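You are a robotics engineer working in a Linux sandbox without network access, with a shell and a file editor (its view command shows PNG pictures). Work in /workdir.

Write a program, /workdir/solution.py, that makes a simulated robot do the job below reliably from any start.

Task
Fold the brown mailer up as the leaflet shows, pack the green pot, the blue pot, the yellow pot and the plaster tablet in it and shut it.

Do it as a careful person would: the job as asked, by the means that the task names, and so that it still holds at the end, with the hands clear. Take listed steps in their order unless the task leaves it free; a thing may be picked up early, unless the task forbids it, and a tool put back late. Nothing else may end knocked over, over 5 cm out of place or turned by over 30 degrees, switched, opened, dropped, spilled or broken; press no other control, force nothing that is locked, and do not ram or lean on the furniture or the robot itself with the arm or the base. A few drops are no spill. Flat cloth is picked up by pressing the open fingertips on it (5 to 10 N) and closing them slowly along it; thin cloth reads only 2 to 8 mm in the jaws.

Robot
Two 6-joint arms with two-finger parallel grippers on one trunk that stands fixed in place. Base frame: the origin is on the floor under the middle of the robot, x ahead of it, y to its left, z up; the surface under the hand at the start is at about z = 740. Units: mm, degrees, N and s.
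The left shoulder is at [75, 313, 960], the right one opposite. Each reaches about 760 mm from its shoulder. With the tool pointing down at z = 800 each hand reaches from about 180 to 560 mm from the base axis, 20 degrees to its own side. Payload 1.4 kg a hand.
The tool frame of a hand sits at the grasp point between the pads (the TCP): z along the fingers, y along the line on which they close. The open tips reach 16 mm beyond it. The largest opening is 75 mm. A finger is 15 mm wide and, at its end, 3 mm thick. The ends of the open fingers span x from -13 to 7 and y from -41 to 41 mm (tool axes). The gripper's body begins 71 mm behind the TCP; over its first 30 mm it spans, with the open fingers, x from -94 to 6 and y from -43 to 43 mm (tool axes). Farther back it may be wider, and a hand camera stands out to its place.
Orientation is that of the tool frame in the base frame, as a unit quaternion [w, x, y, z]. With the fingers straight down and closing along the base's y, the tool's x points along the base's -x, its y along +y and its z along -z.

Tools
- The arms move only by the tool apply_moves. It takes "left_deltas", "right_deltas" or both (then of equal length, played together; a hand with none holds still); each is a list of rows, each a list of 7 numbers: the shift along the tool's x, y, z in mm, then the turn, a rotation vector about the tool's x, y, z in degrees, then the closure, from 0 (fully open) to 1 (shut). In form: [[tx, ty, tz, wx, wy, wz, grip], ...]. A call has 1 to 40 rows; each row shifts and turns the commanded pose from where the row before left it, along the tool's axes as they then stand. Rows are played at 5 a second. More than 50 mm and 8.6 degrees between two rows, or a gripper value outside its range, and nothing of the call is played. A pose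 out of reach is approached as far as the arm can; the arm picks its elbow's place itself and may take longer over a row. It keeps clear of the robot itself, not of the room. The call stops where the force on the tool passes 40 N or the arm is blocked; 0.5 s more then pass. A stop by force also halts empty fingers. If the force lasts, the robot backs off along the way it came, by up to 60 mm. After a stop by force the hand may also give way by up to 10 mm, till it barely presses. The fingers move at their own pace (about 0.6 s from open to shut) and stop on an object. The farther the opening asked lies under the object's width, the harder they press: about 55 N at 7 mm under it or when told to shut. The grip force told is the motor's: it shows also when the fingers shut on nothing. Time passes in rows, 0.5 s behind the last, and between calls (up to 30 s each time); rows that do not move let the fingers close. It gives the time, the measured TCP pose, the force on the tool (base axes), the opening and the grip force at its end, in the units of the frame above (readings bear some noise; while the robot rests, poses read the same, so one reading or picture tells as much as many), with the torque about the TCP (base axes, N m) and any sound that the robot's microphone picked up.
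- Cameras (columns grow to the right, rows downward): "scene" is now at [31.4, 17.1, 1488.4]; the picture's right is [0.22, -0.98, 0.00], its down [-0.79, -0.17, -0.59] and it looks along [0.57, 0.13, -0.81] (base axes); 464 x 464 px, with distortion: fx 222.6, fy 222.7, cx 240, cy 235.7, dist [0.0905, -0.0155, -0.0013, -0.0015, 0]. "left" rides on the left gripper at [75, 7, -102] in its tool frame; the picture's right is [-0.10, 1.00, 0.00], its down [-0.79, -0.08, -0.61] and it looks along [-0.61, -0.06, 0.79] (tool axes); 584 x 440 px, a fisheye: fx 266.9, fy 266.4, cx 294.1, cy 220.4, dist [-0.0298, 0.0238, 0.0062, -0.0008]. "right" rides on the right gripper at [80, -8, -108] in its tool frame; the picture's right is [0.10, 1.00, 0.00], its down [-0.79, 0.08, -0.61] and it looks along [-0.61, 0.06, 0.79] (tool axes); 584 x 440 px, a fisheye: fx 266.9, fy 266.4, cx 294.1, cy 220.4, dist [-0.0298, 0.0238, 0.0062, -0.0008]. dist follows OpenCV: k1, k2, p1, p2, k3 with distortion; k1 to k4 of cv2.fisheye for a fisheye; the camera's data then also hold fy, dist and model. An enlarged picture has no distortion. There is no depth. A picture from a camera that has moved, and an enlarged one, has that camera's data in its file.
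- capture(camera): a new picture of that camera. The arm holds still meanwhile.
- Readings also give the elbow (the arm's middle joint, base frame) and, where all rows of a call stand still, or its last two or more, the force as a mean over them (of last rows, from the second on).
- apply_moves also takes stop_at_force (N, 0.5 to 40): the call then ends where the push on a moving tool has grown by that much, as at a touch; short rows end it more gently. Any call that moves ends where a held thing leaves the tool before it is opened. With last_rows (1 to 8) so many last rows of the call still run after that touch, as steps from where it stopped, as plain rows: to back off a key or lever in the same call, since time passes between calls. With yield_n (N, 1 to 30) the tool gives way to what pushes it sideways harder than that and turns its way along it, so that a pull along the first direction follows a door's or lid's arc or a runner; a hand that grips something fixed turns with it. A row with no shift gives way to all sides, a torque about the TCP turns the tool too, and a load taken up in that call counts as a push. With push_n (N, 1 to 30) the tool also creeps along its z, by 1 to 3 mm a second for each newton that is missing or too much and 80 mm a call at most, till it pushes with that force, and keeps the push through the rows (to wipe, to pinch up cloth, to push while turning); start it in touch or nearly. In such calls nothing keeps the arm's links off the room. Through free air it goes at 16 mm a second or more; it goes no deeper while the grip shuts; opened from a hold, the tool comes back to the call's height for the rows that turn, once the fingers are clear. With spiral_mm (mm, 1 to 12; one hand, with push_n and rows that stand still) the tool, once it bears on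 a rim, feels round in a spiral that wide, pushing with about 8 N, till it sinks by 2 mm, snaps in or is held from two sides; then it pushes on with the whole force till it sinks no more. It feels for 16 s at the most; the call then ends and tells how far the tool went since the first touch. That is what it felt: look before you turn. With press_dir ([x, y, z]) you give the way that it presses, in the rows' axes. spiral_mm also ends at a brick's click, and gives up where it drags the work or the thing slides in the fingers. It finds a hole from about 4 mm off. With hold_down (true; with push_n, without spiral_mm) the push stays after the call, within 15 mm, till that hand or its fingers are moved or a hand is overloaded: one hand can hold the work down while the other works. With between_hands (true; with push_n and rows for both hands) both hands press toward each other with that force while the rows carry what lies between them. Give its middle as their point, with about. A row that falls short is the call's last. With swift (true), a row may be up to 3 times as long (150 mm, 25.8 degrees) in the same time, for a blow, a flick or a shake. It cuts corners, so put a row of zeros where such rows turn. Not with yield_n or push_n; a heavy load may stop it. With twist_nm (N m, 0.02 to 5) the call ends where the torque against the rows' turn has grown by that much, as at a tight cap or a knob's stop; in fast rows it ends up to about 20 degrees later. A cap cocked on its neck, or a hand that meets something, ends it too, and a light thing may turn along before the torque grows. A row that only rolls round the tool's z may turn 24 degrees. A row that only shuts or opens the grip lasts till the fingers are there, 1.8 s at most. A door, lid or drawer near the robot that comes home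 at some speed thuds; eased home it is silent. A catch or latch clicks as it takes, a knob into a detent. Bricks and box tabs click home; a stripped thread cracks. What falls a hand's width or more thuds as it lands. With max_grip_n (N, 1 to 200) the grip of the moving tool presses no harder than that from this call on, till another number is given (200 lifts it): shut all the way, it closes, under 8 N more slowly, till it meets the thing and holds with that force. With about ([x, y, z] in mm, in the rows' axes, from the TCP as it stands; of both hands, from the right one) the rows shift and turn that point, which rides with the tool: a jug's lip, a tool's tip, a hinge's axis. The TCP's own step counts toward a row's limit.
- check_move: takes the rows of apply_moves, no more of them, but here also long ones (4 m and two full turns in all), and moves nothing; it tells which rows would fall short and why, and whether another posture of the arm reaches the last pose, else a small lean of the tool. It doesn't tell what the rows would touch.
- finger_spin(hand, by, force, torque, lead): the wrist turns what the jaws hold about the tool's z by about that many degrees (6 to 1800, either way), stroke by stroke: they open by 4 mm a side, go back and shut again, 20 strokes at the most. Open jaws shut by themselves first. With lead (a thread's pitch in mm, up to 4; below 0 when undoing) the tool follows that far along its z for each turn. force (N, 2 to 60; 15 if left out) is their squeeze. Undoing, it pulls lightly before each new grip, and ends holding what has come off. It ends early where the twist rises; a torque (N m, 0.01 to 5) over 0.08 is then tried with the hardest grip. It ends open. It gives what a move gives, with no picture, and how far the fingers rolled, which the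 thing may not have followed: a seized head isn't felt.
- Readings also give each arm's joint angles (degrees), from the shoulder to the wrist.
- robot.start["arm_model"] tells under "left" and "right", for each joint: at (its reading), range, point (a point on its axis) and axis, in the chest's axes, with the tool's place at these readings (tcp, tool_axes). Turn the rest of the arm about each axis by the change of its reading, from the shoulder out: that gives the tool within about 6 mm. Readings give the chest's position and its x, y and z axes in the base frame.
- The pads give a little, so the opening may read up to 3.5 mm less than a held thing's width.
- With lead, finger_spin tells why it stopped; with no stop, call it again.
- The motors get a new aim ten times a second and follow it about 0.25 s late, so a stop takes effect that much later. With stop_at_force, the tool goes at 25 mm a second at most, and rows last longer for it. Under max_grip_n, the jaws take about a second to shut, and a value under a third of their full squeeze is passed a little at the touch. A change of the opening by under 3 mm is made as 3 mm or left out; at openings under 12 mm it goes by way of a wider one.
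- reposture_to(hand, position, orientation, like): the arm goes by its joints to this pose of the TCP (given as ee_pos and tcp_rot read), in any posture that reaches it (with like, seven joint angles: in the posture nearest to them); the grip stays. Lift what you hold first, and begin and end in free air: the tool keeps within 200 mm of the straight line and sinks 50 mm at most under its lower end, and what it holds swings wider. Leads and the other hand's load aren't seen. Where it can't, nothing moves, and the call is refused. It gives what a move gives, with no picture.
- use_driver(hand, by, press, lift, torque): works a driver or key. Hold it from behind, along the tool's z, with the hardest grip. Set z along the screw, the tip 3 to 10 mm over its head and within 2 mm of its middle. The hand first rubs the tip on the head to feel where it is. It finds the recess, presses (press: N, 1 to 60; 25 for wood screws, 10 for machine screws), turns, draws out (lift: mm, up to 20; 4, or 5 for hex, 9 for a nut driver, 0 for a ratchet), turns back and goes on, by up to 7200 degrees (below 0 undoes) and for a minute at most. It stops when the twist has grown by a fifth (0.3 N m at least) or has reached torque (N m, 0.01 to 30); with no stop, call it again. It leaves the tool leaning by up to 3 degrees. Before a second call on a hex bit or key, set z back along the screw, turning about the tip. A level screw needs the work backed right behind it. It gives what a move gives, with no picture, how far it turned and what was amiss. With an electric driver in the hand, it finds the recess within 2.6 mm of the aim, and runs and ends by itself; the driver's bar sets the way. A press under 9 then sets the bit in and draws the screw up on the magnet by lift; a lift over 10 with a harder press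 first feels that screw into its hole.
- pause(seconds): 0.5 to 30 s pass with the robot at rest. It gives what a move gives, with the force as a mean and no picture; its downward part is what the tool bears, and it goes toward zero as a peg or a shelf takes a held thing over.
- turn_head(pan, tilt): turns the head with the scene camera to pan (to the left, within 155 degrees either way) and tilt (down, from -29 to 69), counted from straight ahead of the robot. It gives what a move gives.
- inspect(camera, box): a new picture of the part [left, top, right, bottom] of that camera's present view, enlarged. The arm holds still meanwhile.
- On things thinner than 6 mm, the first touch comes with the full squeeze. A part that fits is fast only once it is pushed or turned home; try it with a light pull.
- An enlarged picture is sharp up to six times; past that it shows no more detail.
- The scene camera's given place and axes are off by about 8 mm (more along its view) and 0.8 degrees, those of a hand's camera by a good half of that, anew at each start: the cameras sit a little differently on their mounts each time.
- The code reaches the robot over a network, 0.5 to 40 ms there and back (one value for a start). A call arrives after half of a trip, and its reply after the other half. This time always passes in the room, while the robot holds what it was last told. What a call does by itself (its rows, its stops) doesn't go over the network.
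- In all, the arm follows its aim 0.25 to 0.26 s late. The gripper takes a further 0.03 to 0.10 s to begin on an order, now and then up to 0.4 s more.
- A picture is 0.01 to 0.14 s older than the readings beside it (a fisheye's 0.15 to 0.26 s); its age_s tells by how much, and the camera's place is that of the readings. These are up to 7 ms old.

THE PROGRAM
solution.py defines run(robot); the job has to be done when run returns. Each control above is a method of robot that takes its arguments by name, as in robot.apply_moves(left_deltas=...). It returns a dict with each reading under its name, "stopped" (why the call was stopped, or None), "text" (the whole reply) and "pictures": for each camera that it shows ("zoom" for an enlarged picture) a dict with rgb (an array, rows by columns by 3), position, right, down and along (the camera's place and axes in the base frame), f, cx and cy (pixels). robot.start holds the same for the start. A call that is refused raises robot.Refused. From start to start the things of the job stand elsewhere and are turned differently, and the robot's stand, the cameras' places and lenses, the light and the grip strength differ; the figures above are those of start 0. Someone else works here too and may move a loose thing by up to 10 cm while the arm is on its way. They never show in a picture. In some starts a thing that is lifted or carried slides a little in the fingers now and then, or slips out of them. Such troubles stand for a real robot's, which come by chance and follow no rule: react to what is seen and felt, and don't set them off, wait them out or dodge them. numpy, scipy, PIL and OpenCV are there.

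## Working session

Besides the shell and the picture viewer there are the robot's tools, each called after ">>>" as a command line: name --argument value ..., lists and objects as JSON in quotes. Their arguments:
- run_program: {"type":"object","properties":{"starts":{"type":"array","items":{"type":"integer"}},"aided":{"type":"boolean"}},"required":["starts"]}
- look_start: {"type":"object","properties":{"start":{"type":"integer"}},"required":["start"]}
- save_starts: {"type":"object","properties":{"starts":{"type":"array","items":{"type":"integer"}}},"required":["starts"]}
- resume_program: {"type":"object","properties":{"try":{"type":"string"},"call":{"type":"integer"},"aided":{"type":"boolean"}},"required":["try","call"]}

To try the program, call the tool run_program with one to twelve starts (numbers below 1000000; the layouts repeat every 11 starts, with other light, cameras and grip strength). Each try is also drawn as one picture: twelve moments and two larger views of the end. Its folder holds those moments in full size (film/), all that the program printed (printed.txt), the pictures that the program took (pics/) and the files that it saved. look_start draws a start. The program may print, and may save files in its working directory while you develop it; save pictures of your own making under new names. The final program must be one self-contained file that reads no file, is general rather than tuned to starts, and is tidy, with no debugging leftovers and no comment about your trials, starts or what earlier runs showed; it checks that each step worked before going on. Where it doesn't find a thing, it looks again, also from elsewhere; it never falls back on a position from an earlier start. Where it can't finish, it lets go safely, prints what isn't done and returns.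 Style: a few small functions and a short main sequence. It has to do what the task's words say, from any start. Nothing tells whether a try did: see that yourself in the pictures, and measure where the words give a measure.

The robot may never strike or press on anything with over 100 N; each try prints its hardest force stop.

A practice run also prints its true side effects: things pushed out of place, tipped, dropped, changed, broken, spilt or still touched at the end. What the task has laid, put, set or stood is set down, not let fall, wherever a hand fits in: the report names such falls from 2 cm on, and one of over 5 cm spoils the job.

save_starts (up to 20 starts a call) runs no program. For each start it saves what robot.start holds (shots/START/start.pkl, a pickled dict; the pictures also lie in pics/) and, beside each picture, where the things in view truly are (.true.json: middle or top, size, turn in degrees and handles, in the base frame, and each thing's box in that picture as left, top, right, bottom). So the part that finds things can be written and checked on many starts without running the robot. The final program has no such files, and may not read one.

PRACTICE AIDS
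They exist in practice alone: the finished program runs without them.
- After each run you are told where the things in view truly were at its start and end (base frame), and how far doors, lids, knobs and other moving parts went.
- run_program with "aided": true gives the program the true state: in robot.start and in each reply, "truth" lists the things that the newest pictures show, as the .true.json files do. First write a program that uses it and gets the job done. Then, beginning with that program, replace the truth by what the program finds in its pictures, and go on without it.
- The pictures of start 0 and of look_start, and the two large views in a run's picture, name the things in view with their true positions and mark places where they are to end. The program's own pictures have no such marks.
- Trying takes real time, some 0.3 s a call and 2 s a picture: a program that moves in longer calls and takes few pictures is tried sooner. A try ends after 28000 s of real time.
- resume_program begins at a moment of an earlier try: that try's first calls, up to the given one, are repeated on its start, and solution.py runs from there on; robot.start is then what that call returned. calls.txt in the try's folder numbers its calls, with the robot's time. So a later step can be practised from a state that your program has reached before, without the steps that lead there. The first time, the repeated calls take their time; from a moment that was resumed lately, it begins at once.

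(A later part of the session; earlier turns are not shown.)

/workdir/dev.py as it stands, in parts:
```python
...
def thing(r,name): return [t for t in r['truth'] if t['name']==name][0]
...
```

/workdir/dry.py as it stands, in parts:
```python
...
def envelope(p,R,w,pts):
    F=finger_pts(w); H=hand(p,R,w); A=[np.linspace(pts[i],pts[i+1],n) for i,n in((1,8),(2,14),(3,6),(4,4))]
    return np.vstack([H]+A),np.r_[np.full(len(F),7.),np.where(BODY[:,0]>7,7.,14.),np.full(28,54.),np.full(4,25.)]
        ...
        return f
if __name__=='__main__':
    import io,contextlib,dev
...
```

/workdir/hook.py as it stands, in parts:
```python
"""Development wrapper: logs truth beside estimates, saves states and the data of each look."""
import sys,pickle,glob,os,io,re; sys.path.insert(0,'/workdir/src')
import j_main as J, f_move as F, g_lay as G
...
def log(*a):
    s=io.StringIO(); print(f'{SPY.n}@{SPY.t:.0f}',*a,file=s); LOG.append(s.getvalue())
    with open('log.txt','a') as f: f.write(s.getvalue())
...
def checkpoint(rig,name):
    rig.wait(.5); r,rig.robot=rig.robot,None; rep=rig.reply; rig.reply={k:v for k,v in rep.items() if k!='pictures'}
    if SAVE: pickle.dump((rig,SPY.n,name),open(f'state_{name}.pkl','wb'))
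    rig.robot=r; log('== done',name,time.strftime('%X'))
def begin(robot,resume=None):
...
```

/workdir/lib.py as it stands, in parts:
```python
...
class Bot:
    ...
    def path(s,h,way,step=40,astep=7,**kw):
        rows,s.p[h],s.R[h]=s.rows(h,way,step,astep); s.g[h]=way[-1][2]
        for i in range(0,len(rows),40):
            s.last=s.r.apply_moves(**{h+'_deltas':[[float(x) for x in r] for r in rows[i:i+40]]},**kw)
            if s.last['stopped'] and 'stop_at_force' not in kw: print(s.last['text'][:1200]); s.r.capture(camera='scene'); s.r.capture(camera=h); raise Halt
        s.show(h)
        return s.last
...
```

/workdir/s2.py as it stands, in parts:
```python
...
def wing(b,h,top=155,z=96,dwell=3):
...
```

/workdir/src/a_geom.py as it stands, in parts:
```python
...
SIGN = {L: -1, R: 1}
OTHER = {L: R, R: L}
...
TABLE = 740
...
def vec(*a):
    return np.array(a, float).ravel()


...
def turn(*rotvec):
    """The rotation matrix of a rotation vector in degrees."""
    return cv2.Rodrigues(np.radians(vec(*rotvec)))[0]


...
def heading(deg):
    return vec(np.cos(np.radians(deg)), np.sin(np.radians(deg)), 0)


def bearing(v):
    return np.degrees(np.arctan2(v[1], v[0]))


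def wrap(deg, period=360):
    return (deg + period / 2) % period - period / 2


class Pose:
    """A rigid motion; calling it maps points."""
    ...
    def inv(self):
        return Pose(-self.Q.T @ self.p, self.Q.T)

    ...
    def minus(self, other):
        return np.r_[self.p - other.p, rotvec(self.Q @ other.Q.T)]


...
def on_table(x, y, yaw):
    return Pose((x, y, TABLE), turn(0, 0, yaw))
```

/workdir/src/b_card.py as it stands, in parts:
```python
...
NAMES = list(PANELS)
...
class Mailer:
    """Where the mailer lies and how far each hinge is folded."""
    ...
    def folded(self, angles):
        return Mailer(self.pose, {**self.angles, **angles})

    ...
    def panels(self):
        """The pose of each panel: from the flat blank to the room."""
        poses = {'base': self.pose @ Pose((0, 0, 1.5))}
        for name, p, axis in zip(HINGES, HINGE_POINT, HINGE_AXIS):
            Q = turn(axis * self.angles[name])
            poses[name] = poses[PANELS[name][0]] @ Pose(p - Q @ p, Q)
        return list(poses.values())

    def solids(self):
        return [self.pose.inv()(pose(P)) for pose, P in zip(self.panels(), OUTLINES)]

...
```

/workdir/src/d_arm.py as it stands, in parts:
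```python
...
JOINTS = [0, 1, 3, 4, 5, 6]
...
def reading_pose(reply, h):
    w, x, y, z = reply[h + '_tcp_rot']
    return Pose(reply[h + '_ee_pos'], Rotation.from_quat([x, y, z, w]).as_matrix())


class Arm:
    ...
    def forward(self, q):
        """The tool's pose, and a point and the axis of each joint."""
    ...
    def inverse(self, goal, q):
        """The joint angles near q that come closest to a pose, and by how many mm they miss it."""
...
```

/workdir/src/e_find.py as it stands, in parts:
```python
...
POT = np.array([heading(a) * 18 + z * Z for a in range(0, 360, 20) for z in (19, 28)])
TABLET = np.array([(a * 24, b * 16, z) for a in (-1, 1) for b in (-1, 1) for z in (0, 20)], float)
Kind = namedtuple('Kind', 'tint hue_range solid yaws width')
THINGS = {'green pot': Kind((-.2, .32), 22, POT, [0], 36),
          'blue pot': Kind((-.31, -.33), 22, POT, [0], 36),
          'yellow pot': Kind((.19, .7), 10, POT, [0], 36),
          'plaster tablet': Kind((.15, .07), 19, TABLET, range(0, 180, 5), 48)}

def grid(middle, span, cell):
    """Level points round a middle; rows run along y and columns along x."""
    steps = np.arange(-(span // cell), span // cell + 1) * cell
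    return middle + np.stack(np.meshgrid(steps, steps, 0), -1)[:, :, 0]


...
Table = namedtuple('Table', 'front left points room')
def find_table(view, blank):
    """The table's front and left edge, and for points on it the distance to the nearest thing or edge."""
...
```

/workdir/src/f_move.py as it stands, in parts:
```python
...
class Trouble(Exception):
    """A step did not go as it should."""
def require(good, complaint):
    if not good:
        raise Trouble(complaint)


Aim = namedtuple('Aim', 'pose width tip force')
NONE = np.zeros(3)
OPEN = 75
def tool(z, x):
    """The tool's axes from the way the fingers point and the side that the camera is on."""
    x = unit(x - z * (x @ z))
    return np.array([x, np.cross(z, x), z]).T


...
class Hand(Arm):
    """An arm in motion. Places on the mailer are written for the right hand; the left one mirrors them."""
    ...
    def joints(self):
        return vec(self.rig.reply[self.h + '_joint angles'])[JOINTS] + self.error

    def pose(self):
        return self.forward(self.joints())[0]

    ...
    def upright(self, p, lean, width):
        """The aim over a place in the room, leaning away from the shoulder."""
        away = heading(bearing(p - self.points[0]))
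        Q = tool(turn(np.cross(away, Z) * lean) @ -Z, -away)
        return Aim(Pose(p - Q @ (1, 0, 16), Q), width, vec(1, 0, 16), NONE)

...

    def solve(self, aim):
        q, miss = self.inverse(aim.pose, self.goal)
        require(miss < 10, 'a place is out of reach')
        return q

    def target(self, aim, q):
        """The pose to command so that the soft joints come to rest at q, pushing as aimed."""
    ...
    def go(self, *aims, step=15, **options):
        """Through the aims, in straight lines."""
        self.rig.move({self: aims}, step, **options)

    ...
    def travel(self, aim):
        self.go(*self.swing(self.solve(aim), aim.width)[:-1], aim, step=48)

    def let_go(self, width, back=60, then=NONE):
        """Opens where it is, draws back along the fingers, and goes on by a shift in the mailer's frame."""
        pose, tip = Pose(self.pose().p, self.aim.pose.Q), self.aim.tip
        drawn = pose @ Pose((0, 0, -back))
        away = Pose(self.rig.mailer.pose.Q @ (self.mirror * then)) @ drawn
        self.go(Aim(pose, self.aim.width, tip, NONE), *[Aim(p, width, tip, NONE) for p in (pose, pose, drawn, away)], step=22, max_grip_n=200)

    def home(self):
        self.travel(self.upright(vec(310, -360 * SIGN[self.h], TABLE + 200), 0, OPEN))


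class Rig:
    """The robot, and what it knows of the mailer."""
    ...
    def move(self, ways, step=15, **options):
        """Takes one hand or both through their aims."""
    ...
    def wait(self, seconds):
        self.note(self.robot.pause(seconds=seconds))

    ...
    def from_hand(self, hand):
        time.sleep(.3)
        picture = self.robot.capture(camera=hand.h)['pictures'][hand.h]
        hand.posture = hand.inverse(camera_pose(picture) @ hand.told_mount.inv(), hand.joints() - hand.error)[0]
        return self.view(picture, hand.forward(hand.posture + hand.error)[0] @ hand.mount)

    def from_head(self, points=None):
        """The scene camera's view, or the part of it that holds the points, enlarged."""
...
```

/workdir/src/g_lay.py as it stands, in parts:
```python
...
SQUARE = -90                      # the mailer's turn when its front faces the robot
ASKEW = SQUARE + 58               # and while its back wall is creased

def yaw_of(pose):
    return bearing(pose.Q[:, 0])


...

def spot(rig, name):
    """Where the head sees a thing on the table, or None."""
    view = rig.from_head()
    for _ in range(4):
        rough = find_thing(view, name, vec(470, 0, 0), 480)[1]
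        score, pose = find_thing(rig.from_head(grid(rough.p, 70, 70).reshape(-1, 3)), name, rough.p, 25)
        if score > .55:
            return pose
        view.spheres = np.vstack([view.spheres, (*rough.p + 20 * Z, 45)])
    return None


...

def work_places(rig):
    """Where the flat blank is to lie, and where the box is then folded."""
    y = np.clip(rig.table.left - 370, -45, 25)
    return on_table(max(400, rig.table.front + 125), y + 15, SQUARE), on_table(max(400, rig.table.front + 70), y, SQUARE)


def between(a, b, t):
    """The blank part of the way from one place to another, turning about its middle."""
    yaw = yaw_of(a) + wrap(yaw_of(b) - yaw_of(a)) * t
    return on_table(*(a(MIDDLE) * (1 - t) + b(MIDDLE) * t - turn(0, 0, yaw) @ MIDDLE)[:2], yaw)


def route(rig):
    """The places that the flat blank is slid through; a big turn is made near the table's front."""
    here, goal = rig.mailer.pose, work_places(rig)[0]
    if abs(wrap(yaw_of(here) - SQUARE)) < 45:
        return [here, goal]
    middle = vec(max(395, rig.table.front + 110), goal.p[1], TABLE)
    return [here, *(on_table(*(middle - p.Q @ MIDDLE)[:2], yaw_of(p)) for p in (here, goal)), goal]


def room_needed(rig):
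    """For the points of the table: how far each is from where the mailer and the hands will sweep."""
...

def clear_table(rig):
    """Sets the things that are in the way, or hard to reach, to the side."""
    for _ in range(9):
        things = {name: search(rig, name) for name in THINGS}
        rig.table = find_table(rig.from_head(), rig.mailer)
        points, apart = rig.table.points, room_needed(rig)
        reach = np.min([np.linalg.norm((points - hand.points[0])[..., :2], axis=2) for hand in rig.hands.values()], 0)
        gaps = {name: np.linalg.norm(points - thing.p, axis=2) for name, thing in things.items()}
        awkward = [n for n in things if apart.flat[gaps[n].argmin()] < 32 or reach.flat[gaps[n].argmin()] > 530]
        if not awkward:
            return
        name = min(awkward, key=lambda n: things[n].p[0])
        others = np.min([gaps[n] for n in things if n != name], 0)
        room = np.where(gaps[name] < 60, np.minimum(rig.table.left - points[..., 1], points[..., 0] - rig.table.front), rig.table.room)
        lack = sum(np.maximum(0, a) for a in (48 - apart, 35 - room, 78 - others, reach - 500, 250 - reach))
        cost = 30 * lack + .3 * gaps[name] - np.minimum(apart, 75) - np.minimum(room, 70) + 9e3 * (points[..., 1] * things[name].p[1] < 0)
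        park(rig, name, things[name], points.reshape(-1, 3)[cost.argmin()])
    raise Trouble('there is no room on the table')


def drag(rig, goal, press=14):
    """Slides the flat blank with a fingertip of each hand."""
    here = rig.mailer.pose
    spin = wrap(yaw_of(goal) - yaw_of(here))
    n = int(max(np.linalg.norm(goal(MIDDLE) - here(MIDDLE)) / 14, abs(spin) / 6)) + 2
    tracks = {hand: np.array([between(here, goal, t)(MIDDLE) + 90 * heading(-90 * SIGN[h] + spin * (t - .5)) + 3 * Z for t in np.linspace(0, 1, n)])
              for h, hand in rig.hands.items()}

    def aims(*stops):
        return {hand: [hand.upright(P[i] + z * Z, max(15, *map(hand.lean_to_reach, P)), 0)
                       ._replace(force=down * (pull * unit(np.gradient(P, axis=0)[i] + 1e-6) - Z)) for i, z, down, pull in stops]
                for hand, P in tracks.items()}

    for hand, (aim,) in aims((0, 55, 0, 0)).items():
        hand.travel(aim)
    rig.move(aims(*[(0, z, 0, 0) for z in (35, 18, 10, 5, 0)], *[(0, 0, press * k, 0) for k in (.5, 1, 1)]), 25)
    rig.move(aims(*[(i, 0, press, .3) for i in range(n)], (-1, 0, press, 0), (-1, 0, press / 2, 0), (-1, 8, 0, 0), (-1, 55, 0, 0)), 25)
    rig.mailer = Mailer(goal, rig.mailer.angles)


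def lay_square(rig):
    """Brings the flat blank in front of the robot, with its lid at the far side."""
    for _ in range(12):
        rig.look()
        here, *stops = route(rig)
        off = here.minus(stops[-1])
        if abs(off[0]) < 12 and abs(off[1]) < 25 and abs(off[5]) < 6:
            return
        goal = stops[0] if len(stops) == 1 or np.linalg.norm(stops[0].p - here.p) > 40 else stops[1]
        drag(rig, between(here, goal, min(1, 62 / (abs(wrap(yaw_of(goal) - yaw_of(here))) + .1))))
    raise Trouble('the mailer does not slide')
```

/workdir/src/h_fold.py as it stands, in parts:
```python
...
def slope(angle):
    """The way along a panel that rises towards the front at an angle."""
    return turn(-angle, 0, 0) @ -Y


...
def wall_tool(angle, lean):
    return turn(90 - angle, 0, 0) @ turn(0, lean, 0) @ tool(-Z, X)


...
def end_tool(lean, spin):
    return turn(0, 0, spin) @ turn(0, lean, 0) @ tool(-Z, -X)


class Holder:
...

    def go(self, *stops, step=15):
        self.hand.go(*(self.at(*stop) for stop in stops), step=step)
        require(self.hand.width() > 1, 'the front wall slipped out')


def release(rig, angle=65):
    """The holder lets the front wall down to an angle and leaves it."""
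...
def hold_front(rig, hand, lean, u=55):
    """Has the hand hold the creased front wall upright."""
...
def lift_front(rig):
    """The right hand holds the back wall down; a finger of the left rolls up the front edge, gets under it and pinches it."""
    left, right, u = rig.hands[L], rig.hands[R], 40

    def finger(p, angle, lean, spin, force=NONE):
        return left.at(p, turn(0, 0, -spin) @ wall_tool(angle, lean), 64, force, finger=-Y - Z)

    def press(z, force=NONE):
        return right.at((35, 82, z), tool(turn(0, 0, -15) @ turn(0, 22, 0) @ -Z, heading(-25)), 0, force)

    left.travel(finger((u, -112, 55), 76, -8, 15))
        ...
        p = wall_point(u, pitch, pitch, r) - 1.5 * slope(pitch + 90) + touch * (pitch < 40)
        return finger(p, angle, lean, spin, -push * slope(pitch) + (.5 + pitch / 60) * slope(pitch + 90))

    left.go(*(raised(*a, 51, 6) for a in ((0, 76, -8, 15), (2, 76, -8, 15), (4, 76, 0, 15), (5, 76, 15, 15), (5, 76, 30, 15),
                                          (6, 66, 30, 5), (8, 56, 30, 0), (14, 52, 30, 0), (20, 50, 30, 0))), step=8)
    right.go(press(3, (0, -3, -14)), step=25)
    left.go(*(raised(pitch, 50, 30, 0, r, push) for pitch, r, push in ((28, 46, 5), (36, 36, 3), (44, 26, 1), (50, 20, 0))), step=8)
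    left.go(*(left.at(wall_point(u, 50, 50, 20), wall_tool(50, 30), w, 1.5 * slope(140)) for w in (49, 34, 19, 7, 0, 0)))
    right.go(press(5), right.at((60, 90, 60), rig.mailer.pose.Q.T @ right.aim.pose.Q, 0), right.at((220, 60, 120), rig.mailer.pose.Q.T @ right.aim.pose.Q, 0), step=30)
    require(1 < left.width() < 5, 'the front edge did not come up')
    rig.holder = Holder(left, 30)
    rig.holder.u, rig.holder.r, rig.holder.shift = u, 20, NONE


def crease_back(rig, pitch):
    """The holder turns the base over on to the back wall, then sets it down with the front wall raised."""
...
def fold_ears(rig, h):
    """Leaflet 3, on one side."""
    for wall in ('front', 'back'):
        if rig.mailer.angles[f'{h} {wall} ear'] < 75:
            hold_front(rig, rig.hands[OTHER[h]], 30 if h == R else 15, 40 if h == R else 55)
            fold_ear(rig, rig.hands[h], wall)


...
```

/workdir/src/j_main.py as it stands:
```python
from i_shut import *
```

View /workdir/m.png

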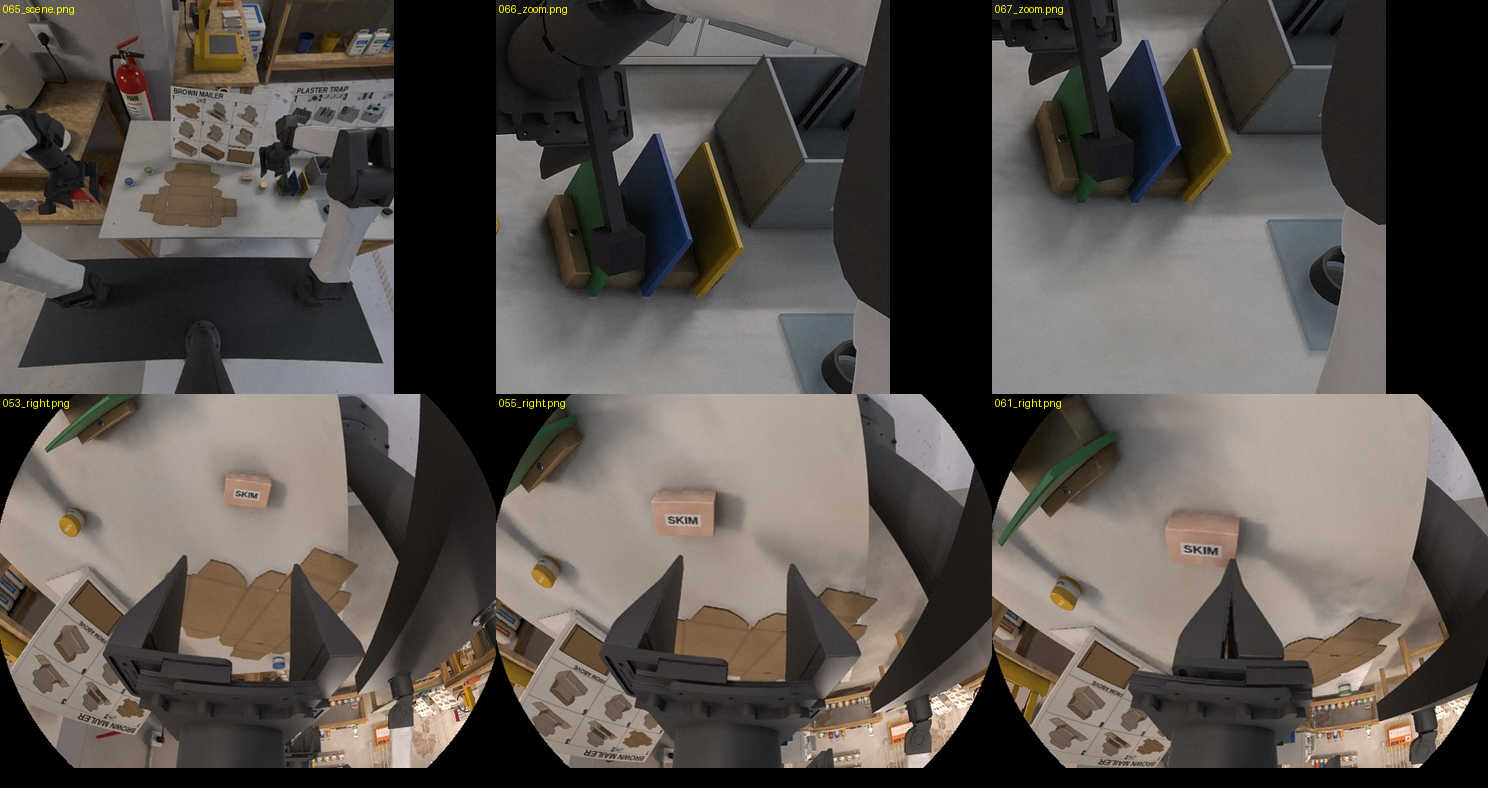

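```bash
cd /workdir; python3 - <<'EOF'
import re
s=open('src/g_lay.py').read()
a=s.index('def spot(rig, name):'); b=s.index('def work_places(rig):')
s=s[:a]+'''def search(rig, names):
    """Where things are: as the head sees them, with the hands out of the way, or else as a hand sees them from above."""
    found = {}

    def scan(view, middle):
        for name in names:
            seen = find_thing(view, name, middle, 250)
            found[name] = max(found.get(name, seen), seen, key=lambda s: s[0])
        return min(score for score, _ in found.values()) > .56

    for hand in rig.hands.values():
        if not (rig.holder and rig.holder.hand is hand):
            hand.home()
    middles = [vec(rig.table.front + 190, y, TABLE) for y in (rig.table.left - 210, rig.table.left - 580)]
    good = [scan(rig.from_head(grid(middle, 230, 230).reshape(-1, 3)), middle) for middle in middles][-1]
    for hand in rig.hands.values():
        for y in (-330, -120):
            if not good and not rig.holder:
                hand.travel(hand.upright(vec(400, y * SIGN[hand.h], TABLE + 260), 10, OPEN))
                good = scan(rig.from_hand(hand), vec(480, y * SIGN[hand.h], 0))
                hand.home()
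    for name, (score, _) in found.items():
        require(score > .45, f'the {name} is not to be seen')
    return {name: pose for name, (_, pose) in found.items()}


Grasp = namedtuple('Grasp', 'hand lean across')


def grasp_aim(grasp, name, thing, height):
    """The aim that has the pads at the middle of a thing; the tablet is taken by its ends, or else across."""
    aim = grasp.hand.upright(thing.p, grasp.lean, OPEN)
    spin = wrap(yaw_of(thing) + 90 * grasp.across - bearing(aim.pose.Q[:, 1]), 180) if name == TABLET else 0
    Q = turn(0, 0, spin) @ aim.pose.Q
    return aim._replace(pose=Pose(thing.p + (height + 11) * Z - Q @ (-3, 0, 4), Q))


def choose_grasp(rig, name, thing):
    hand = min(rig.hands.values(), key=lambda hand: np.linalg.norm(thing.p - hand.points[0]))
    for lean in range(16, 53, 6):
        for across in range(1 + (name == TABLET)):
            if all(hand.reaches(grasp_aim(Grasp(hand, lean, across), name, thing, z)) for z in (0, 120)):
                return Grasp(hand, lean, across)
    raise Trouble(f'the {name} is out of reach')


def easy(grasp):
    return grasp.lean < 25 and not grasp.across


def pick(rig, name, thing):
    """Takes a thing up; gives the grasp and the thing's pose in the hand."""
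    grasp, height = choose_grasp(rig, name, thing), 120
    hand = grasp.hand
    hand.travel(grasp_aim(grasp, name, thing, height))
    for _ in range(6):
        before, (score, thing) = thing, find_thing(rig.from_hand(hand), name, thing.p, 130)
        require(score > .45, f'the {name} is not where it was')
        stayed = np.linalg.norm(thing.p - before.p) < (9 if height < 120 else 25)
        if stayed and height < 120:
            break
        height, grasp = 50 if stayed else 120, grasp if stayed else choose_grasp(rig, name, thing)
        require(grasp.hand is hand, f'the {name} was moved')
        hand.go(grasp_aim(grasp, name, thing, height), step=35)
    hand.go(*(grasp_aim(grasp, name, thing, z) for z in (45, 25, 7)), step=12)
    hand.go(hand.aim._replace(width=0), max_grip_n=30)
    if abs(hand.width() - (32 if grasp.across else THINGS[name].width)) > 10:
        hand.let_go(OPEN, 0, 110 * Z)
        raise Trouble(f'the {name} is not in the hand')
    held = hand.pose().inv() @ thing
    held.p[1] -= (held.p + held.Q[:, 2] * 18)[1]
    return grasp, held


def carrying(hand, held, p, yaw):
    """The aim that has a held thing upright with its foot at p and the jaws' line at a bearing."""
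    Q = turn(0, 0, yaw - bearing(held.Q[1])) @ held.Q.T
    return Aim(Pose(p - Q @ held.p, Q), 0, vec(1, 0, 16), NONE)


def carry(hand, held, place, yaw, height=40):
    """Lifts a held thing and brings it over a place, turning the jaws' line to a bearing."""
    foot, start = (hand.aim.pose @ held).p * (1, 1, 0) + place * Z, bearing(hand.aim.pose.Q[:, 1])
    hand.go(*(carrying(hand, held, foot + (place - foot) * t + height * Z, start + wrap(yaw - start) * t) for t in np.linspace(0, 1, 5)), step=30)
    require(hand.width() > 20, 'a thing slipped out')


def park(rig, name, thing, place):
    (hand, _, across), held = pick(rig, name, thing)
    yaw, start = bearing(hand.upright(place, 0, 0).pose.Q[:, 1]), bearing(hand.aim.pose.Q[:, 1])
    yaw += across * np.copysign(60, wrap(start - yaw))
    carry(hand, held, place, yaw)
    hand.go(*(carrying(hand, held, place + z * Z, yaw) for z in (12, 5, -1)), step=7)
    hand.let_go(hand.width() + 22, 0, 90 * Z)


'''+s[b:]
a=s.index('def clear_table(rig):'); b=s.index('def drag(')
s=s[:a]+'''def set_aside(rig, name, things, apart):
    """Moves a thing to the nearest place that is free, in easy reach and apart from the work."""
    points, table = rig.table.points, rig.table
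    reach = np.min([np.linalg.norm((points - hand.points[0])[..., :2], axis=2) for hand in rig.hands.values()], 0)
    gaps = {n: np.linalg.norm(points - thing.p, axis=2) for n, thing in things.items()}
    others = np.min([gaps[n] for n in things if n != name] + [0 * reach + 99], 0)
    room = np.where(gaps[name] < 60, np.minimum(table.left - points[..., 1], points[..., 0] - table.front), table.room)
    lack = sum(np.maximum(0, a) for a in (48 - apart, 35 - room, 78 - others, reach - 470, 250 - reach))
    cost = 30 * lack + .3 * gaps[name] - np.minimum(apart, 75) - np.minimum(room, 70) + 9e3 * (points[..., 1] * things[name].p[1] < 0)
    park(rig, name, things[name], points.reshape(-1, 3)[cost.argmin()])


def clear_table(rig):
    """Sets the things that are in the way, or hard to take, to the side."""
    for _ in range(9):
        things = search(rig, THINGS)
        rig.table = find_table(rig.from_head(), rig.mailer)
        apart = room_needed(rig)
        awkward = [name for name, thing in things.items() if not easy(choose_grasp(rig, name, thing))
                   or apart.flat[np.linalg.norm(rig.table.points - thing.p, axis=2).argmin()] < 32]
        if not awkward:
            return
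        set_aside(rig, min(awkward, key=lambda name: things[name].p[0]), things, apart)
    raise Trouble('there is no room on the table')


'''+s[b:]
open('src/g_lay.py','w').write(s)

s=open('src/e_find.py').read()
s=s.replace("TABLET = np.array([","TABLET = 'plaster tablet'\nBLOCK = np.array([").replace("'plaster tablet': Kind((.15, .07), 19, TABLET,","TABLET: Kind((.15, .07), 19, BLOCK,")
open('src/e_find.py','w').write(s)

s=open('src/f_move.py').read()
s=s.replace('''    def solve(self, aim):''','''    def reaches(self, aim):
        """Whether the aim is in reach, with some room to spare."""
        q, miss = self.inverse(aim.pose, vec(bearing(aim.pose.p - self.points[0]), 30, 90, 45, 90, 0))
        return miss < 1 and (np.abs(q[:, None] - self.limits) > 7).all()

    def solve(self, aim):''')
s=s.replace('''        self.travel(self.upright(vec(310, -360 * SIGN[self.h], TABLE + 200), 0, OPEN))''','''        aim = self.upright(vec(290, -400 * SIGN[self.h], TABLE + 200), 0, OPEN)
        if np.abs(self.command.minus(aim.pose)).max() > 20:
            self.travel(aim)''')
open('src/f_move.py','w').write(s)

s=open('src/b_card.py').read()
s=s.replace('''    def solids(self):''','''    def place(self, name, u, v):
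        """Where a point of a panel in the flat blank now is, in the mailer's frame."""
        return self.pose.inv()(self.panels()[NAMES.index(name)]((u, v, 0)))

    def solids(self):''')
open('src/b_card.py','w').write(s)
EOF
cat > src/i_shut.py <<'EOF'
from h_fold import *

# ---------------------------------------------------------------- packing and shutting

BERTHS = dict(zip(THINGS, ((-57, -57), (-8, -18), (31, 21), (67, 58))))      # where each is lowered, and slid to


def straighten(rig):
    """Slides the tray back to its place."""
    rig.look()
    work, hand = work_places(rig)[1], rig.hands[L]
    off = rig.mailer.pose.minus(work)
    if np.abs(off[:2]).max() > 15 or abs(off[5]) > 4:
        hold_front(rig, hand, 30, 55)
        rig.holder.go(*[(0, 87, 2, between(rig.mailer.pose, work, t)) for t in (.3, .6, 1)], step=10)
        rig.mailer, rig.holder.frame = Mailer(work, rig.mailer.angles), work
        release(rig, 87)
        rig.look()


def pack(rig, name):
    """Lowers a thing into the tray and slides it up to its neighbour."""
    (hand, _, across), held = pick(rig, name, search(rig, [name])[name])
    (above, berth), side, v = BERTHS[name], SIGN[hand.h], 0 if name == TABLET else -4

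    def at(u, v, z):
        return carrying(hand, held, rig.mailer.pose((u, v, z)), yaw_of(rig.mailer.pose) - 90 * side)

    carry(hand, held, rig.mailer.pose((side * 185, -25, 0)), yaw_of(rig.mailer.pose) - 90 * side)
    hand.go(at(side * 150, -20, 68), at(above, -14, 68), step=25)
    rig.look(hand)
    require(hand.width() > 20, f'the {name} slipped out')
    hand.go(*(at(above, v, z) for z in (62, 40, 20, 9)), at(berth, v, 8), at(berth, v, 2), step=9)
    hand.let_go(hand.width() + 10, 0, vec(0, 0, 75))
    hand.go(hand.aim._replace(pose=Pose(rig.mailer.pose.Q @ (side * 110, -30, 30)) @ hand.aim.pose), step=30)


def flap_aim(hand, u, angle, width, back=0, press=0, hinge=(50, 147)):
    """Jaws on the tuck flap, which leans forward by an angle."""
    Q = wall_tool(90 - angle, 30)
    return hand.at(vec(u, *hinge) + 17 * slope(90 - angle) - back * Q[:, 2], Q, width, -press * Z)


def hold_lid(rig, hand, u):
    """Pinches the flap and stands the lid upright."""
    def at(width, back):
        angles = rig.mailer.angles
        return flap_aim(hand, u, angles['back'] + angles['lid'] + angles['flap'] - 90, width, back, 0, rig.mailer.place('lid', 0, 194.4)[1:])

    rig.look()
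    hand.travel(at(42, 85))
    rig.look(hand)
    hand.go(at(42, 80), at(42, 45), *(at(w, 0) for w in (42, 26, 15, 7, 0, 0)), step=20)
    require(1 < hand.width() < 5, 'the lid is not in the hand')
    hand.go(flap_aim(hand, u, 0, 0), flap_aim(hand, u, 0, 0, press=6), step=8)
    rig.look(expect={'lid': 90 - rig.mailer.angles['back'], 'flap': 0})


def wing_aim(hand, u, v, width=45, force=NONE, z=98):
    """The place is that of the front finger."""
    return hand.at((u, v, z), end_tool(33, 8), width, vec(*force, 0)[:3], finger=-Y)


def pinch_wing(rig, hand):
    """A finger sweeps the wing round from behind, and the jaws press it flat against the lid."""
    hand.travel(wing_aim(hand, 195, 72, z=168))
    rig.look(hand)
    hand.go(wing_aim(hand, 155, 70, z=118), wing_aim(hand, 121, 67), step=20)
    hand.go(*(wing_aim(hand, u, v, 45, force) for u, v, *force in
              ((121, 40, 0, -2.5), (119, 27, -1, -2.5), (111, 19, -2.5, -1.5), (99, 17, -3, 0), (85, 20, -3, 1), (76, 26, -2, 2))), step=10)
    hand.go(*(wing_aim(hand, 74, v, w) for v, w in ((29, 26), (34, 17), (39, 10), (40, 7))), wing_aim(hand, 74, 40, 7, (0, 0, -4)), step=10)
    rig.mailer.angles[hand.h + ' wing'] = 165


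def leave_wing(rig, hand):
    hand.go(*(wing_aim(hand, *stop) for stop in ((75, 35, 18), (77, 29, 30), (83, 21, 40), (108, 17))),
            wing_aim(hand, 143, 17, z=118), wing_aim(hand, 215, 10, z=150), step=20)
    rig.mailer.angles[hand.h + ' wing'] = 98


def fold_wing(rig, h):
    """Leaflet 6: one wing."""
    name, holder = h + ' wing', rig.hands[OTHER[h]]
    hold_lid(rig, holder, 35)
    pinch_wing(rig, rig.hands[h])
    rig.wait(3)
    leave_wing(rig, rig.hands[h])
    holder.let_go(30, 60, vec(90, 0, 35))
    require(rig.look(doubt={name: (0, 130)})[name] > 83, f'the {name} does not stay in')


def lid_aim(hand, lid, flap, pitch, spare=2, push=0, press=0, r=30):
    """One finger is behind the lid and one on the flap, which they hold folded; pitch is the hand's, forward."""
    edge = vec(35, 48.5, 52.7) + 94 * slope(90 - lid)
    p, behind = edge + r * slope(90 - lid - flap) - 2.5 * slope(-lid - flap), slope(180 - lid)
    width = (edge + 1.5 * behind - p) @ behind / (slope(180 - pitch) @ behind) + spare
    return hand.at(p, wall_tool(90 - pitch, 28), width, push * slope(-lid - flap) - press * Z, finger=-Y)


def fold_flap(rig, hand):
    """Leaflet 6: creases the flap, then folds it right down between the fingers."""
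    hand.go(*(flap_aim(hand, 45, a, 0, press=5, hinge=(50 + a / 25, 147)) for a in np.linspace(0, 74, 8)))
    rig.wait(3)
    hand.go(*(flap_aim(hand, 45, *stop) for stop in ((63, 0), (52, 0), (42, 0), (42, 22), (42, 22), (42, 22, 50), (42, 22, 80))), step=25)
    over = lid_aim(hand, 0, 10, 0, 36, r=33)
    hand.travel(over._replace(pose=Pose(rig.mailer.pose.Q @ (25, 0, 40)) @ over.pose))
    require(rig.look(hand, {'flap': 43}, {'flap': (0, 70)})['flap'] > 25, 'the flap does not stay bent')
    hand.go(*(lid_aim(hand, 0, flap, 0, spare, push, r=r) for flap, spare, push, r in
              ((10, 36, 0, 33), (30, 24, 0, 33), (50, 16, 1.5, 33), (70, 10, 4.5, 32), (90, 8, 5.3, 31), (106, 6, 5.3, 30), (120, 3, 5.3, 30))), step=11)
    rig.mailer.angles['flap'] = 118


def lower_lid(rig, hand):
    """Leaflet 7: leads the flap in behind the front wall, then presses the lid home."""
    def behind(lid, pitch, width, press, rise=0):
        p = vec(35, 48.5, 52.7 + rise) + 68 * slope(90 - lid) - 2 * slope(-lid)
        return hand.at(p, wall_tool(90 - pitch, 28), width, -press * Z, finger=Y)

    hand.go(*(lid_aim(hand, lid, 120, pitch, press=4) for lid, pitch in ((10, 8), (22, 17), (35, 26), (48, 35), (58, 42), (68, 47))), step=10)
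    hand.go(behind(70, 35, 33, 4), behind(73, 20, 38, 4), behind(78, 5, 50, 4), step=10)
    hand.go(behind(85, 0, 65, 5), behind(92, 0, 70, 7), behind(93, 0, 70, 10), step=6)
    rig.wait(5)
    hand.go(*(behind(90, 0, 70, 0, rise) for rise in (0, 30, 100)))
    rig.mailer.angles.update({'lid': 91, 'flap': 90, 'left wing': 95, 'right wing': 95})


def shut(rig):
    """Leaflet 6 and 7: the left wing, the flap, and the lid."""
    left, right = rig.hands[L], rig.hands[R]
    hold_lid(rig, right, 45)
    pinch_wing(rig, left)
    fold_flap(rig, right)
    leave_wing(rig, left)
    rig.look()
    lower_lid(rig, right)
    for hand in (left, right):
        hand.home()
    angles = rig.look(doubt={'lid': (40, 95)})
    require(angles['back'] + angles['lid'] > 173, 'the lid is not shut')
EOF
python3 - <<'EOF'
s=open('/workdir/src/h_fold.py').read()
s=s.replace("""    def go(self, *stops, step=15):
        self.hand.go(*(self.at(*stop) for stop in stops), step=step)""","""    def go(self, *stops, step=15):
        self.hand.go(*(self.at(*stop) for stop in stops), step=step)""")
EOF
cat > dry2.py <<'EOF'
"""Kinematic dry run of the new code: python3 dry2.py x y [dx dy dyaw] [steps]"""
import sys; sys.path.insert(0,'/workdir/src')
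import dry,pickle,numpy as np
import j_main as J, f_move as F, g_lay as G, h_fold as H, i_shut as I, d_arm as D
from j_main import *
np.set_printoptions(precision=1,suppress=True,linewidth=200)
class Fake(dry.Fake):
    def reply(s,**k):
        r=super().reply(); r['stopped']=None; r['heard']='click'; return r
    def apply_moves(s,**k):
        import io,contextlib
        o=io.StringIO()
        with contextlib.redirect_stdout(o): r=super().apply_moves(**k)
        f=sys._getframe(2)
        while f.f_code.co_name in('go','travel','move','let_go','home'): f=f.f_back
        if o.getvalue(): print('  ','phys' if s.phys else 'cmd ',f.f_code.co_name,f.f_lineno,o.getvalue().split(' ',3)[3].strip())
        return r
def look(rig,hand=None,expect=None,doubt=None):
    rig.mailer=rig.mailer.folded(expect or {}); 
    for n in (doubt or {}):
        if 'wing' in n: rig.mailer.angles[n]=97
    return rig.mailer.angles
Rig.look=look; Rig.from_hand=lambda s,h:None
Hand.joints=lambda s:getattr(s,'goal',vec(s.rig.reply[s.h+'_joint angles'])[JOINTS])
Hand.width=lambda s:max(s.aim.width,getattr(s,'holding',2.2)) if s.aim else 75
TH={}
def search(rig,names):
    for h in rig.hands.values(): h.home()
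    return {n:TH[n] for n in names}
def find_thing(view,name,p,span):
    for h in RIG.hands.values(): h.holding=THINGS[name].width
    return 1,TH[name]
G.search=I.search=search; G.find_thing=find_thing
def run(x,y,d=(0,0,0),phys=False,only=None):
    global RIG
    f=Fake(0); f.phys=phys
    F.SPRING=D.SPRING*(1e9 if phys else 1); F.FRICTION=D.FRICTION*(0 if phys else 1)
    rig=RIG=Rig(f); rig.table=Table(x-125,y+370,None,None); flat,work=work_places(rig)
    rig.mailer=Mailer(flat@Pose((d[0],d[1],0),turn(0,0,d[2])))
    for k,n in enumerate(THINGS): TH[n]=on_table(430+60*(k%2),300 if k<2 else -250,-80)
    for h in rig.hands.values(): h.home()
    def jolt(r): r.mailer=Mailer(work@Pose((d[0],d[1],0),turn(0,0,d[2])),r.mailer.angles); [setattr(h,'holding',2.2) for h in r.hands.values()]
    steps=[('lift',lift_front),('back',lambda r:crease_back(r,50)),('earsR',lambda r:fold_ears(r,R)),('side',crease_side),('jolt',jolt),('earsL',lambda r:fold_ears(r,L)),('rollR',roll_right),('rollL',roll_left),('straight',straighten),
           *[('pack',lambda r,n=n:pack(r,n)) for n in THINGS],('jolt',jolt),('wing',lambda r:fold_wing(r,R)),('shut',shut)]
    for name,g in steps:
        try: g(rig)
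        except Trouble as e:
            import traceback; tb=traceback.extract_tb(sys.exc_info()[2]); print('  TROUBLE',name,e,[(t.name,t.lineno) for t in tb if t.name not in('run','<lambda>','move','solve','require','<listcomp>')])
            for h in rig.hands.values(): h.command=reading_pose(rig.reply,h.h)
        if only==name: break
    print('phys' if phys else 'cmd',x,y,d,'calls',f.n,'time',round(f.t))
if __name__=='__main__':
    a=[float(v) for v in sys.argv[1:6]]
    for phys in(False,True): run(a[0],a[1],a[2:] or (0,0,0),phys,sys.argv[6] if len(sys.argv)>6 else None)
EOF
time python3 dry2.py 400 25
```

```text
   cmd  lift_front 82 {'gap': (-19, 'w1', 'fore', 9)}
   cmd  lift_front 84 {'gap': (-16, 'w1', 'fore', 0)}
   cmd  lift_front 86 {'gap': (-31, 'w1', 'fore', 6)}
   cmd  lift_front 93 {'gap': (-37, 'w1', 'fore', 2)}
cmd 400.0 25.0 (0, 0, 0) calls 143 time 365
phys 400.0 25.0 (0, 0, 0) calls 143 time 339
real	0m26.731s
user	0m21.983s
sys	0m4.857s
```

```bash
cd /workdir; cat > t11.py <<'EOF'
from dry2 import *
from scipy.spatial.distance import cdist
import itertools
f=Fake(0); rig=Rig(f); left,right=rig.hands[L],rig.hands[R]
soft=np.isin(dry.PART,['fin','cam'])*99
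def cloud(hand,aim,ff=True):
    q,miss=hand.inverse(aim.pose,vec(bearing(aim.pose.p-hand.points[0]),30,90,45,90,0)); hand.goal=q
    c=hand.target(aim,q) if ff else aim.pose; qc=hand.inverse(c,q)[0]; pose,pts,_=hand.forward(qc)
    return dry.envelope(pose.p,pose.Q,aim.width,pts),(np.abs(qc[:,None]-hand.limits)).min()-miss
def gap(x,y,yaw,ur,lean,az,ul,l0,N=22,vr=82):
    rig.mailer=Mailer(on_table(x,y,yaw)); out=[]
    def press(N): return right.at((ur,vr,3),tool(turn(0,0,az)@turn(0,lean,0)@-Z,heading(az-10)),0,(0,-2,-N))
    def finger(p,angle,lean,spin,force=NONE): return left.at(p,turn(0,0,-spin)@wall_tool(angle,lean),64,force,finger=-Y-Z)
    ms=[]
    for a,b in((finger((ul,-100,0),76,l0,15,(0,6,-3)),press(N)),(finger((ul,-100,5),76,l0,15,(0,6,.5)),press(N)),(finger((ul,-92,50),50,30,0,(0,6,2)),press(N))):
        for ff in(True,False):
            ((A,ra),m1),((B,rb),m2)=cloud(left,a,ff),cloud(right,b,ff); s=soft*ff; D=cdist(A,B)-ra[:,None]-rb+s[:,None]+s; ia,ib=divmod(D.argmin(),len(B)); out.append((round(D.min()),dry.PART[ia],dry.PART[ib])); ms+=[m1,m2]
    return min(out),round(min(ms))
print('run',gap(412,59,-94,35,22,-15,40,-8))
for x,y in((400,40),(400,0),(400,-30),(435,40),(435,0),(435,-30)):
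    print(x,y,*[gap(x,y,-90,*p) for p in((35,22,-15,40,-8),(35,22,0,40,-8),(35,22,15,40,-8),(35,30,0,40,-8),(35,30,15,40,-8),(45,26,10,50,-8))])
EOF
python3 t11.py
```

```text
run ((-28, 'w1', 'fore'), 15)
400 40 ((-31, 'w1', 'fore'), 17) ((-28, 'w1', 'fore'), 17) ((-28, 'w1', 'fore'), 17) ((-14, 'w1', 'fore'), 17) ((-10, 'w1', 'fore'), 17) ((-5, 'body', 'body'), 15)
400 0 ((-29, 'w1', 'fore'), 24) ((-25, 'w1', 'fore'), 24) ((-24, 'w1', 'fore'), 24) ((-13, 'w1', 'fore'), 24) ((-9, 'w1', 'fore'), 24) ((-8, 'body', 'body'), 22)
400 -30 ((-26, 'w1', 'fore'), 30) ((-23, 'w1', 'fore'), 30) ((-22, 'w1', 'fore'), 30) ((-12, 'body', 'body'), 30) ((-8, 'w1', 'fore'), 30) ((-9, 'body', 'body'), 28)
435 40 ((-40, 'w1', 'fore'), 23) ((-38, 'w1', 'fore'), 23) ((-38, 'w1', 'fore'), -2) ((-21, 'w1', 'fore'), 23) ((-19, 'w1', 'fore'), 14) ((-13, 'w1', 'fore'), 21)
435 0 ((-42, 'w1', 'fore'), 29) ((-40, 'w1', 'fore'), 29) ((-43, 'w1', 'fore'), 20) ((-24, 'w1', 'fore'), 29) ((-24, 'w1', 'fore'), 24) ((-17, 'w1', 'fore'), 28)
435 -30 ((-41, 'w1', 'fore'), 35) ((-39, 'w1', 'fore'), 34) ((-41, 'w1', 'fore'), 25) ((-25, 'w1', 'fore'), 35) ((-25, 'w1', 'fore'), 26) ((-18, 'w1', 'fore'), 30)
```

```bash
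cd /workdir; sed -i '/^for x,y in/,$d' t11.py; cat >> t11.py <<'EOF'
for yaw in(-90,-98,-105,-112):
  for x,y in((400,40),(400,0),(435,40),(435,0)):
    print(yaw,x,y,*[gap(x,y,yaw,*p) for p in((35,22,0,40,-8),(35,27,10,40,-8),(45,27,10,40,-8),(45,27,10,45,-4))])
EOF
python3 t11.py
```

```text
run ((-28, 'w1', 'fore'), 15)
-90 400 40 ((-28, 'w1', 'fore'), 17) ((-17, 'w1', 'fore'), 17) ((-10, 'w1', 'fore'), 17) ((1, 'body', 'body'), 16)
-90 400 0 ((-25, 'w1', 'fore'), 24) ((-15, 'w1', 'fore'), 24) ((-9, 'w1', 'fore'), 24) ((-1, 'body', 'body'), 23)
-90 435 40 ((-38, 'w1', 'fore'), 23) ((-26, 'w1', 'fore'), 20) ((-19, 'w1', 'fore'), 23) ((-2, 'w1', 'fore'), 22)
-90 435 0 ((-40, 'w1', 'fore'), 29) ((-30, 'w1', 'fore'), 27) ((-23, 'w1', 'fore'), 28) ((-8, 'w1', 'fore'), 28)
-98 400 40 ((-17, 'w1', 'fore'), 16) ((-7, 'body', 'body'), 16) ((-7, 'body', 'body'), 16) ((1, 'body', 'body'), 15)
-98 400 0 ((-16, 'w1', 'fore'), 22) ((-9, 'body', 'body'), 22) ((-9, 'body', 'body'), 22) ((-2, 'body', 'body'), 21)
-98 435 40 ((-23, 'w1', 'fore'), 22) ((-11, 'w1', 'fore'), 22) ((-5, 'body', 'body'), 22) ((3, 'body', 'body'), 22)
-98 435 0 ((-26, 'w1', 'fore'), 28) ((-14, 'w1', 'fore'), 28) ((-7, 'body', 'body'), 28) ((0, 'body', 'body'), 27)
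-105 400 40 ((-9, 'body', 'body'), 16) ((-7, 'body', 'body'), 16) ((-7, 'body', 'body'), 16) ((2, 'body', 'body'), 16)
-105 400 0 ((-12, 'body', 'body'), 22) ((-9, 'body', 'body'), 22) ((-10, 'body', 'body'), 22) ((-1, 'body', 'body'), 21)
-105 435 40 ((-12, 'w1', 'fore'), 23) ((-6, 'body', 'body'), 23) ((-5, 'body', 'body'), 23) ((4, 'body', 'body'), 23)
-105 435 0 ((-15, 'w1', 'fore'), 28) ((-7, 'body', 'body'), 28) ((-8, 'body', 'body'), 28) ((1, 'body', 'body'), 28)
-112 400 40 ((-7, 'body', 'body'), 19) ((-7, 'body', 'body'), 19) ((-4, 'body', 'body'), 19) ((6, 'body', 'body'), 19)
-112 400 0 ((-10, 'body', 'body'), 23) ((-9, 'body', 'body'), 23) ((-8, 'body', 'body'), 23) ((2, 'body', 'body'), 23)
-112 435 40 ((-7, 'body', 'body'), 26) ((-5, 'body', 'body'), 26) ((-3, 'body', 'body'), 26) ((7, 'body', 'body'), 27)
-112 435 0 ((-9, 'body', 'body'), 30) ((-8, 'body', 'body'), 30) ((-6, 'body', 'body'), 30) ((4, 'body', 'body'), 30)
```

```bash
cd /workdir; python3 - <<'EOF'
s=open('src/g_lay.py').read()
s=s.replace("""ASKEW = SQUARE + 58               # and while its back wall is creased""","""FLAT = SQUARE - 12                # while its front edge is lifted
ASKEW = SQUARE + 58               # and while its back wall is creased""")
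s=s.replace("y + 15, SQUARE), on_table","y + 15, FLAT), on_table").replace("wrap(yaw_of(here) - SQUARE)) < 45","wrap(yaw_of(here) - FLAT)) < 45")
s=s.replace("""    rig.move(aims(*[(i, 0, press, .3) for i in range(n)], (-1, 0, press, 0), (-1, 0, press / 2, 0), (-1, 8, 0, 0), (-1, 55, 0, 0)), 25)
""","""    rig.move(aims(*[(i, 0, press, .5) for i in range(n)]), 25)
    rig.move(aims((-1, 0, press, 0), (-1, 0, press / 2, 0), (-1, 8, 0, 0), (-1, 55, 0, 0)), 25)
""").replace("def drag(rig, goal, press=14)","def drag(rig, goal, press=10)")
s=s.replace("abs(off[5]) < 6","abs(off[5]) < 5")
open('src/g_lay.py','w').write(s)
s=open('src/h_fold.py').read()
s=s.replace("return right.at((35, 82, z), tool(turn(0, 0, -15) @ turn(0, 22, 0) @ -Z, heading(-25)), 0, force)","return right.at((42, 82, z), turn(0, 0, 10) @ turn(0, 27, 0) @ tool(-Z, heading(-10)), 0, force)")
s=s.replace("left, right, u = rig.hands[L], rig.hands[R], 40","left, right, u = rig.hands[L], rig.hands[R], 42")
s=s.replace("""    right.go(press(5), right.at((60, 90, 60), rig.mailer.pose.Q.T @ right.aim.pose.Q, 0), right.at((220, 60, 120), rig.mailer.pose.Q.T @ right.aim.pose.Q, 0), step=30)""","""    right.go(press(5), press(60, u=60), press(120, u=220), step=30)""")
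s=s.replace("def press(z, force=NONE):\n        return right.at((42, 82, z)","def press(z, force=NONE, u=42):\n        return right.at((u, 82, z)")
open('src/h_fold.py','w').write(s)
EOF
cat > solution.py <<'EOF'
import sys; sys.path.insert(0,'/workdir')
import hook,traceback
from hook import *
def run(robot):
    rig,done=begin(robot,True)
    steps=[('survey',survey),('clear',clear_table),('square',lay_square),('walls',raise_walls),('earsR',lambda r:fold_ears(r,R)),('side',crease_side),('earsL',lambda r:fold_ears(r,L)),('rollR',roll_right),('rollL',roll_left),('straight',straighten),
      *[(n.split()[0],lambda r,n=n:pack(r,n)) for n in THINGS],('straight2',straighten),('wing',lambda r:fold_wing(r,R)),('shut',shut)]
    if done: steps=steps[[n for n,_ in steps].index(done)+1:]
    for name,f in steps:
        try: f(rig)
        except Trouble as e: log('TROUBLE',name,e); print('TROUBLE',name,str(e)[:100]); rig.from_head(grid(rig.mailer.pose.p,250,250).reshape(-1,3)); [rig.from_hand(h) for h in rig.hands.values()]; break
        except Exception: log(traceback.format_exc()); print(traceback.format_exc()[-400:]); break
        checkpoint(rig,name)
    else: print('all done')
EOF
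(python3 dry2.py 435 -45 > d1.txt &  python3 dry2.py 400 25 10 10 4 >d2.txt; wait); cat d1.txt d2.txt
```

```text
   cmd  lift_front 86 {'gap': (-14, 'body', 'body', 7)}
   cmd  lift_front 93 {'gap': (-14, 'body', 'body', 0)}
  TROUBLE earsL a place is out of reach [('fold_ears', 165), ('fold_ear', 151), ('travel', 109)]
  TROUBLE rollR a place is out of reach [('roll_right', 232), ('bear_on_ears', 203), ('travel', 109)]
cmd 435.0 -45.0 (0, 0, 0) calls 120 time 316
  TROUBLE earsL a place is out of reach [('fold_ears', 165), ('fold_ear', 151), ('travel', 109)]
  TROUBLE rollR a place is out of reach [('roll_right', 232), ('bear_on_ears', 203), ('travel', 109)]
phys 435.0 -45.0 (0, 0, 0) calls 120 time 294
   cmd  lift_front 86 {'gap': (-13, 'body', 'body', 7)}
   cmd  lift_front 93 {'gap': (-12, 'body', 'body', 0)}
  TROUBLE earsL a place is out of reach [('fold_ears', 165), ('fold_ear', 151), ('travel', 109)]
  TROUBLE rollR a place is out of reach [('roll_right', 232), ('bear_on_ears', 203), ('travel', 109)]
   cmd  pinch_wing 66 {'right joints': ([-1.0, 59.0, 43.0, 87.0, 57.0, 76.0], 0)}
cmd 400.0 25.0 [10.0, 10.0, 4.0] calls 120 time 315
  TROUBLE earsL a place is out of reach [('fold_ears', 165), ('fold_ear', 151), ('travel', 109)]
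  TROUBLE rollR a place is out of reach [('roll_right', 232), ('bear_on_ears', 203), ('travel', 109)]
   phys pinch_wing 66 {'right joints': ([-0.0, 58.0, 43.0, 87.0, 58.0, 75.0], 0)}
phys 400.0 25.0 [10.0, 10.0, 4.0] calls 120 time 291
```

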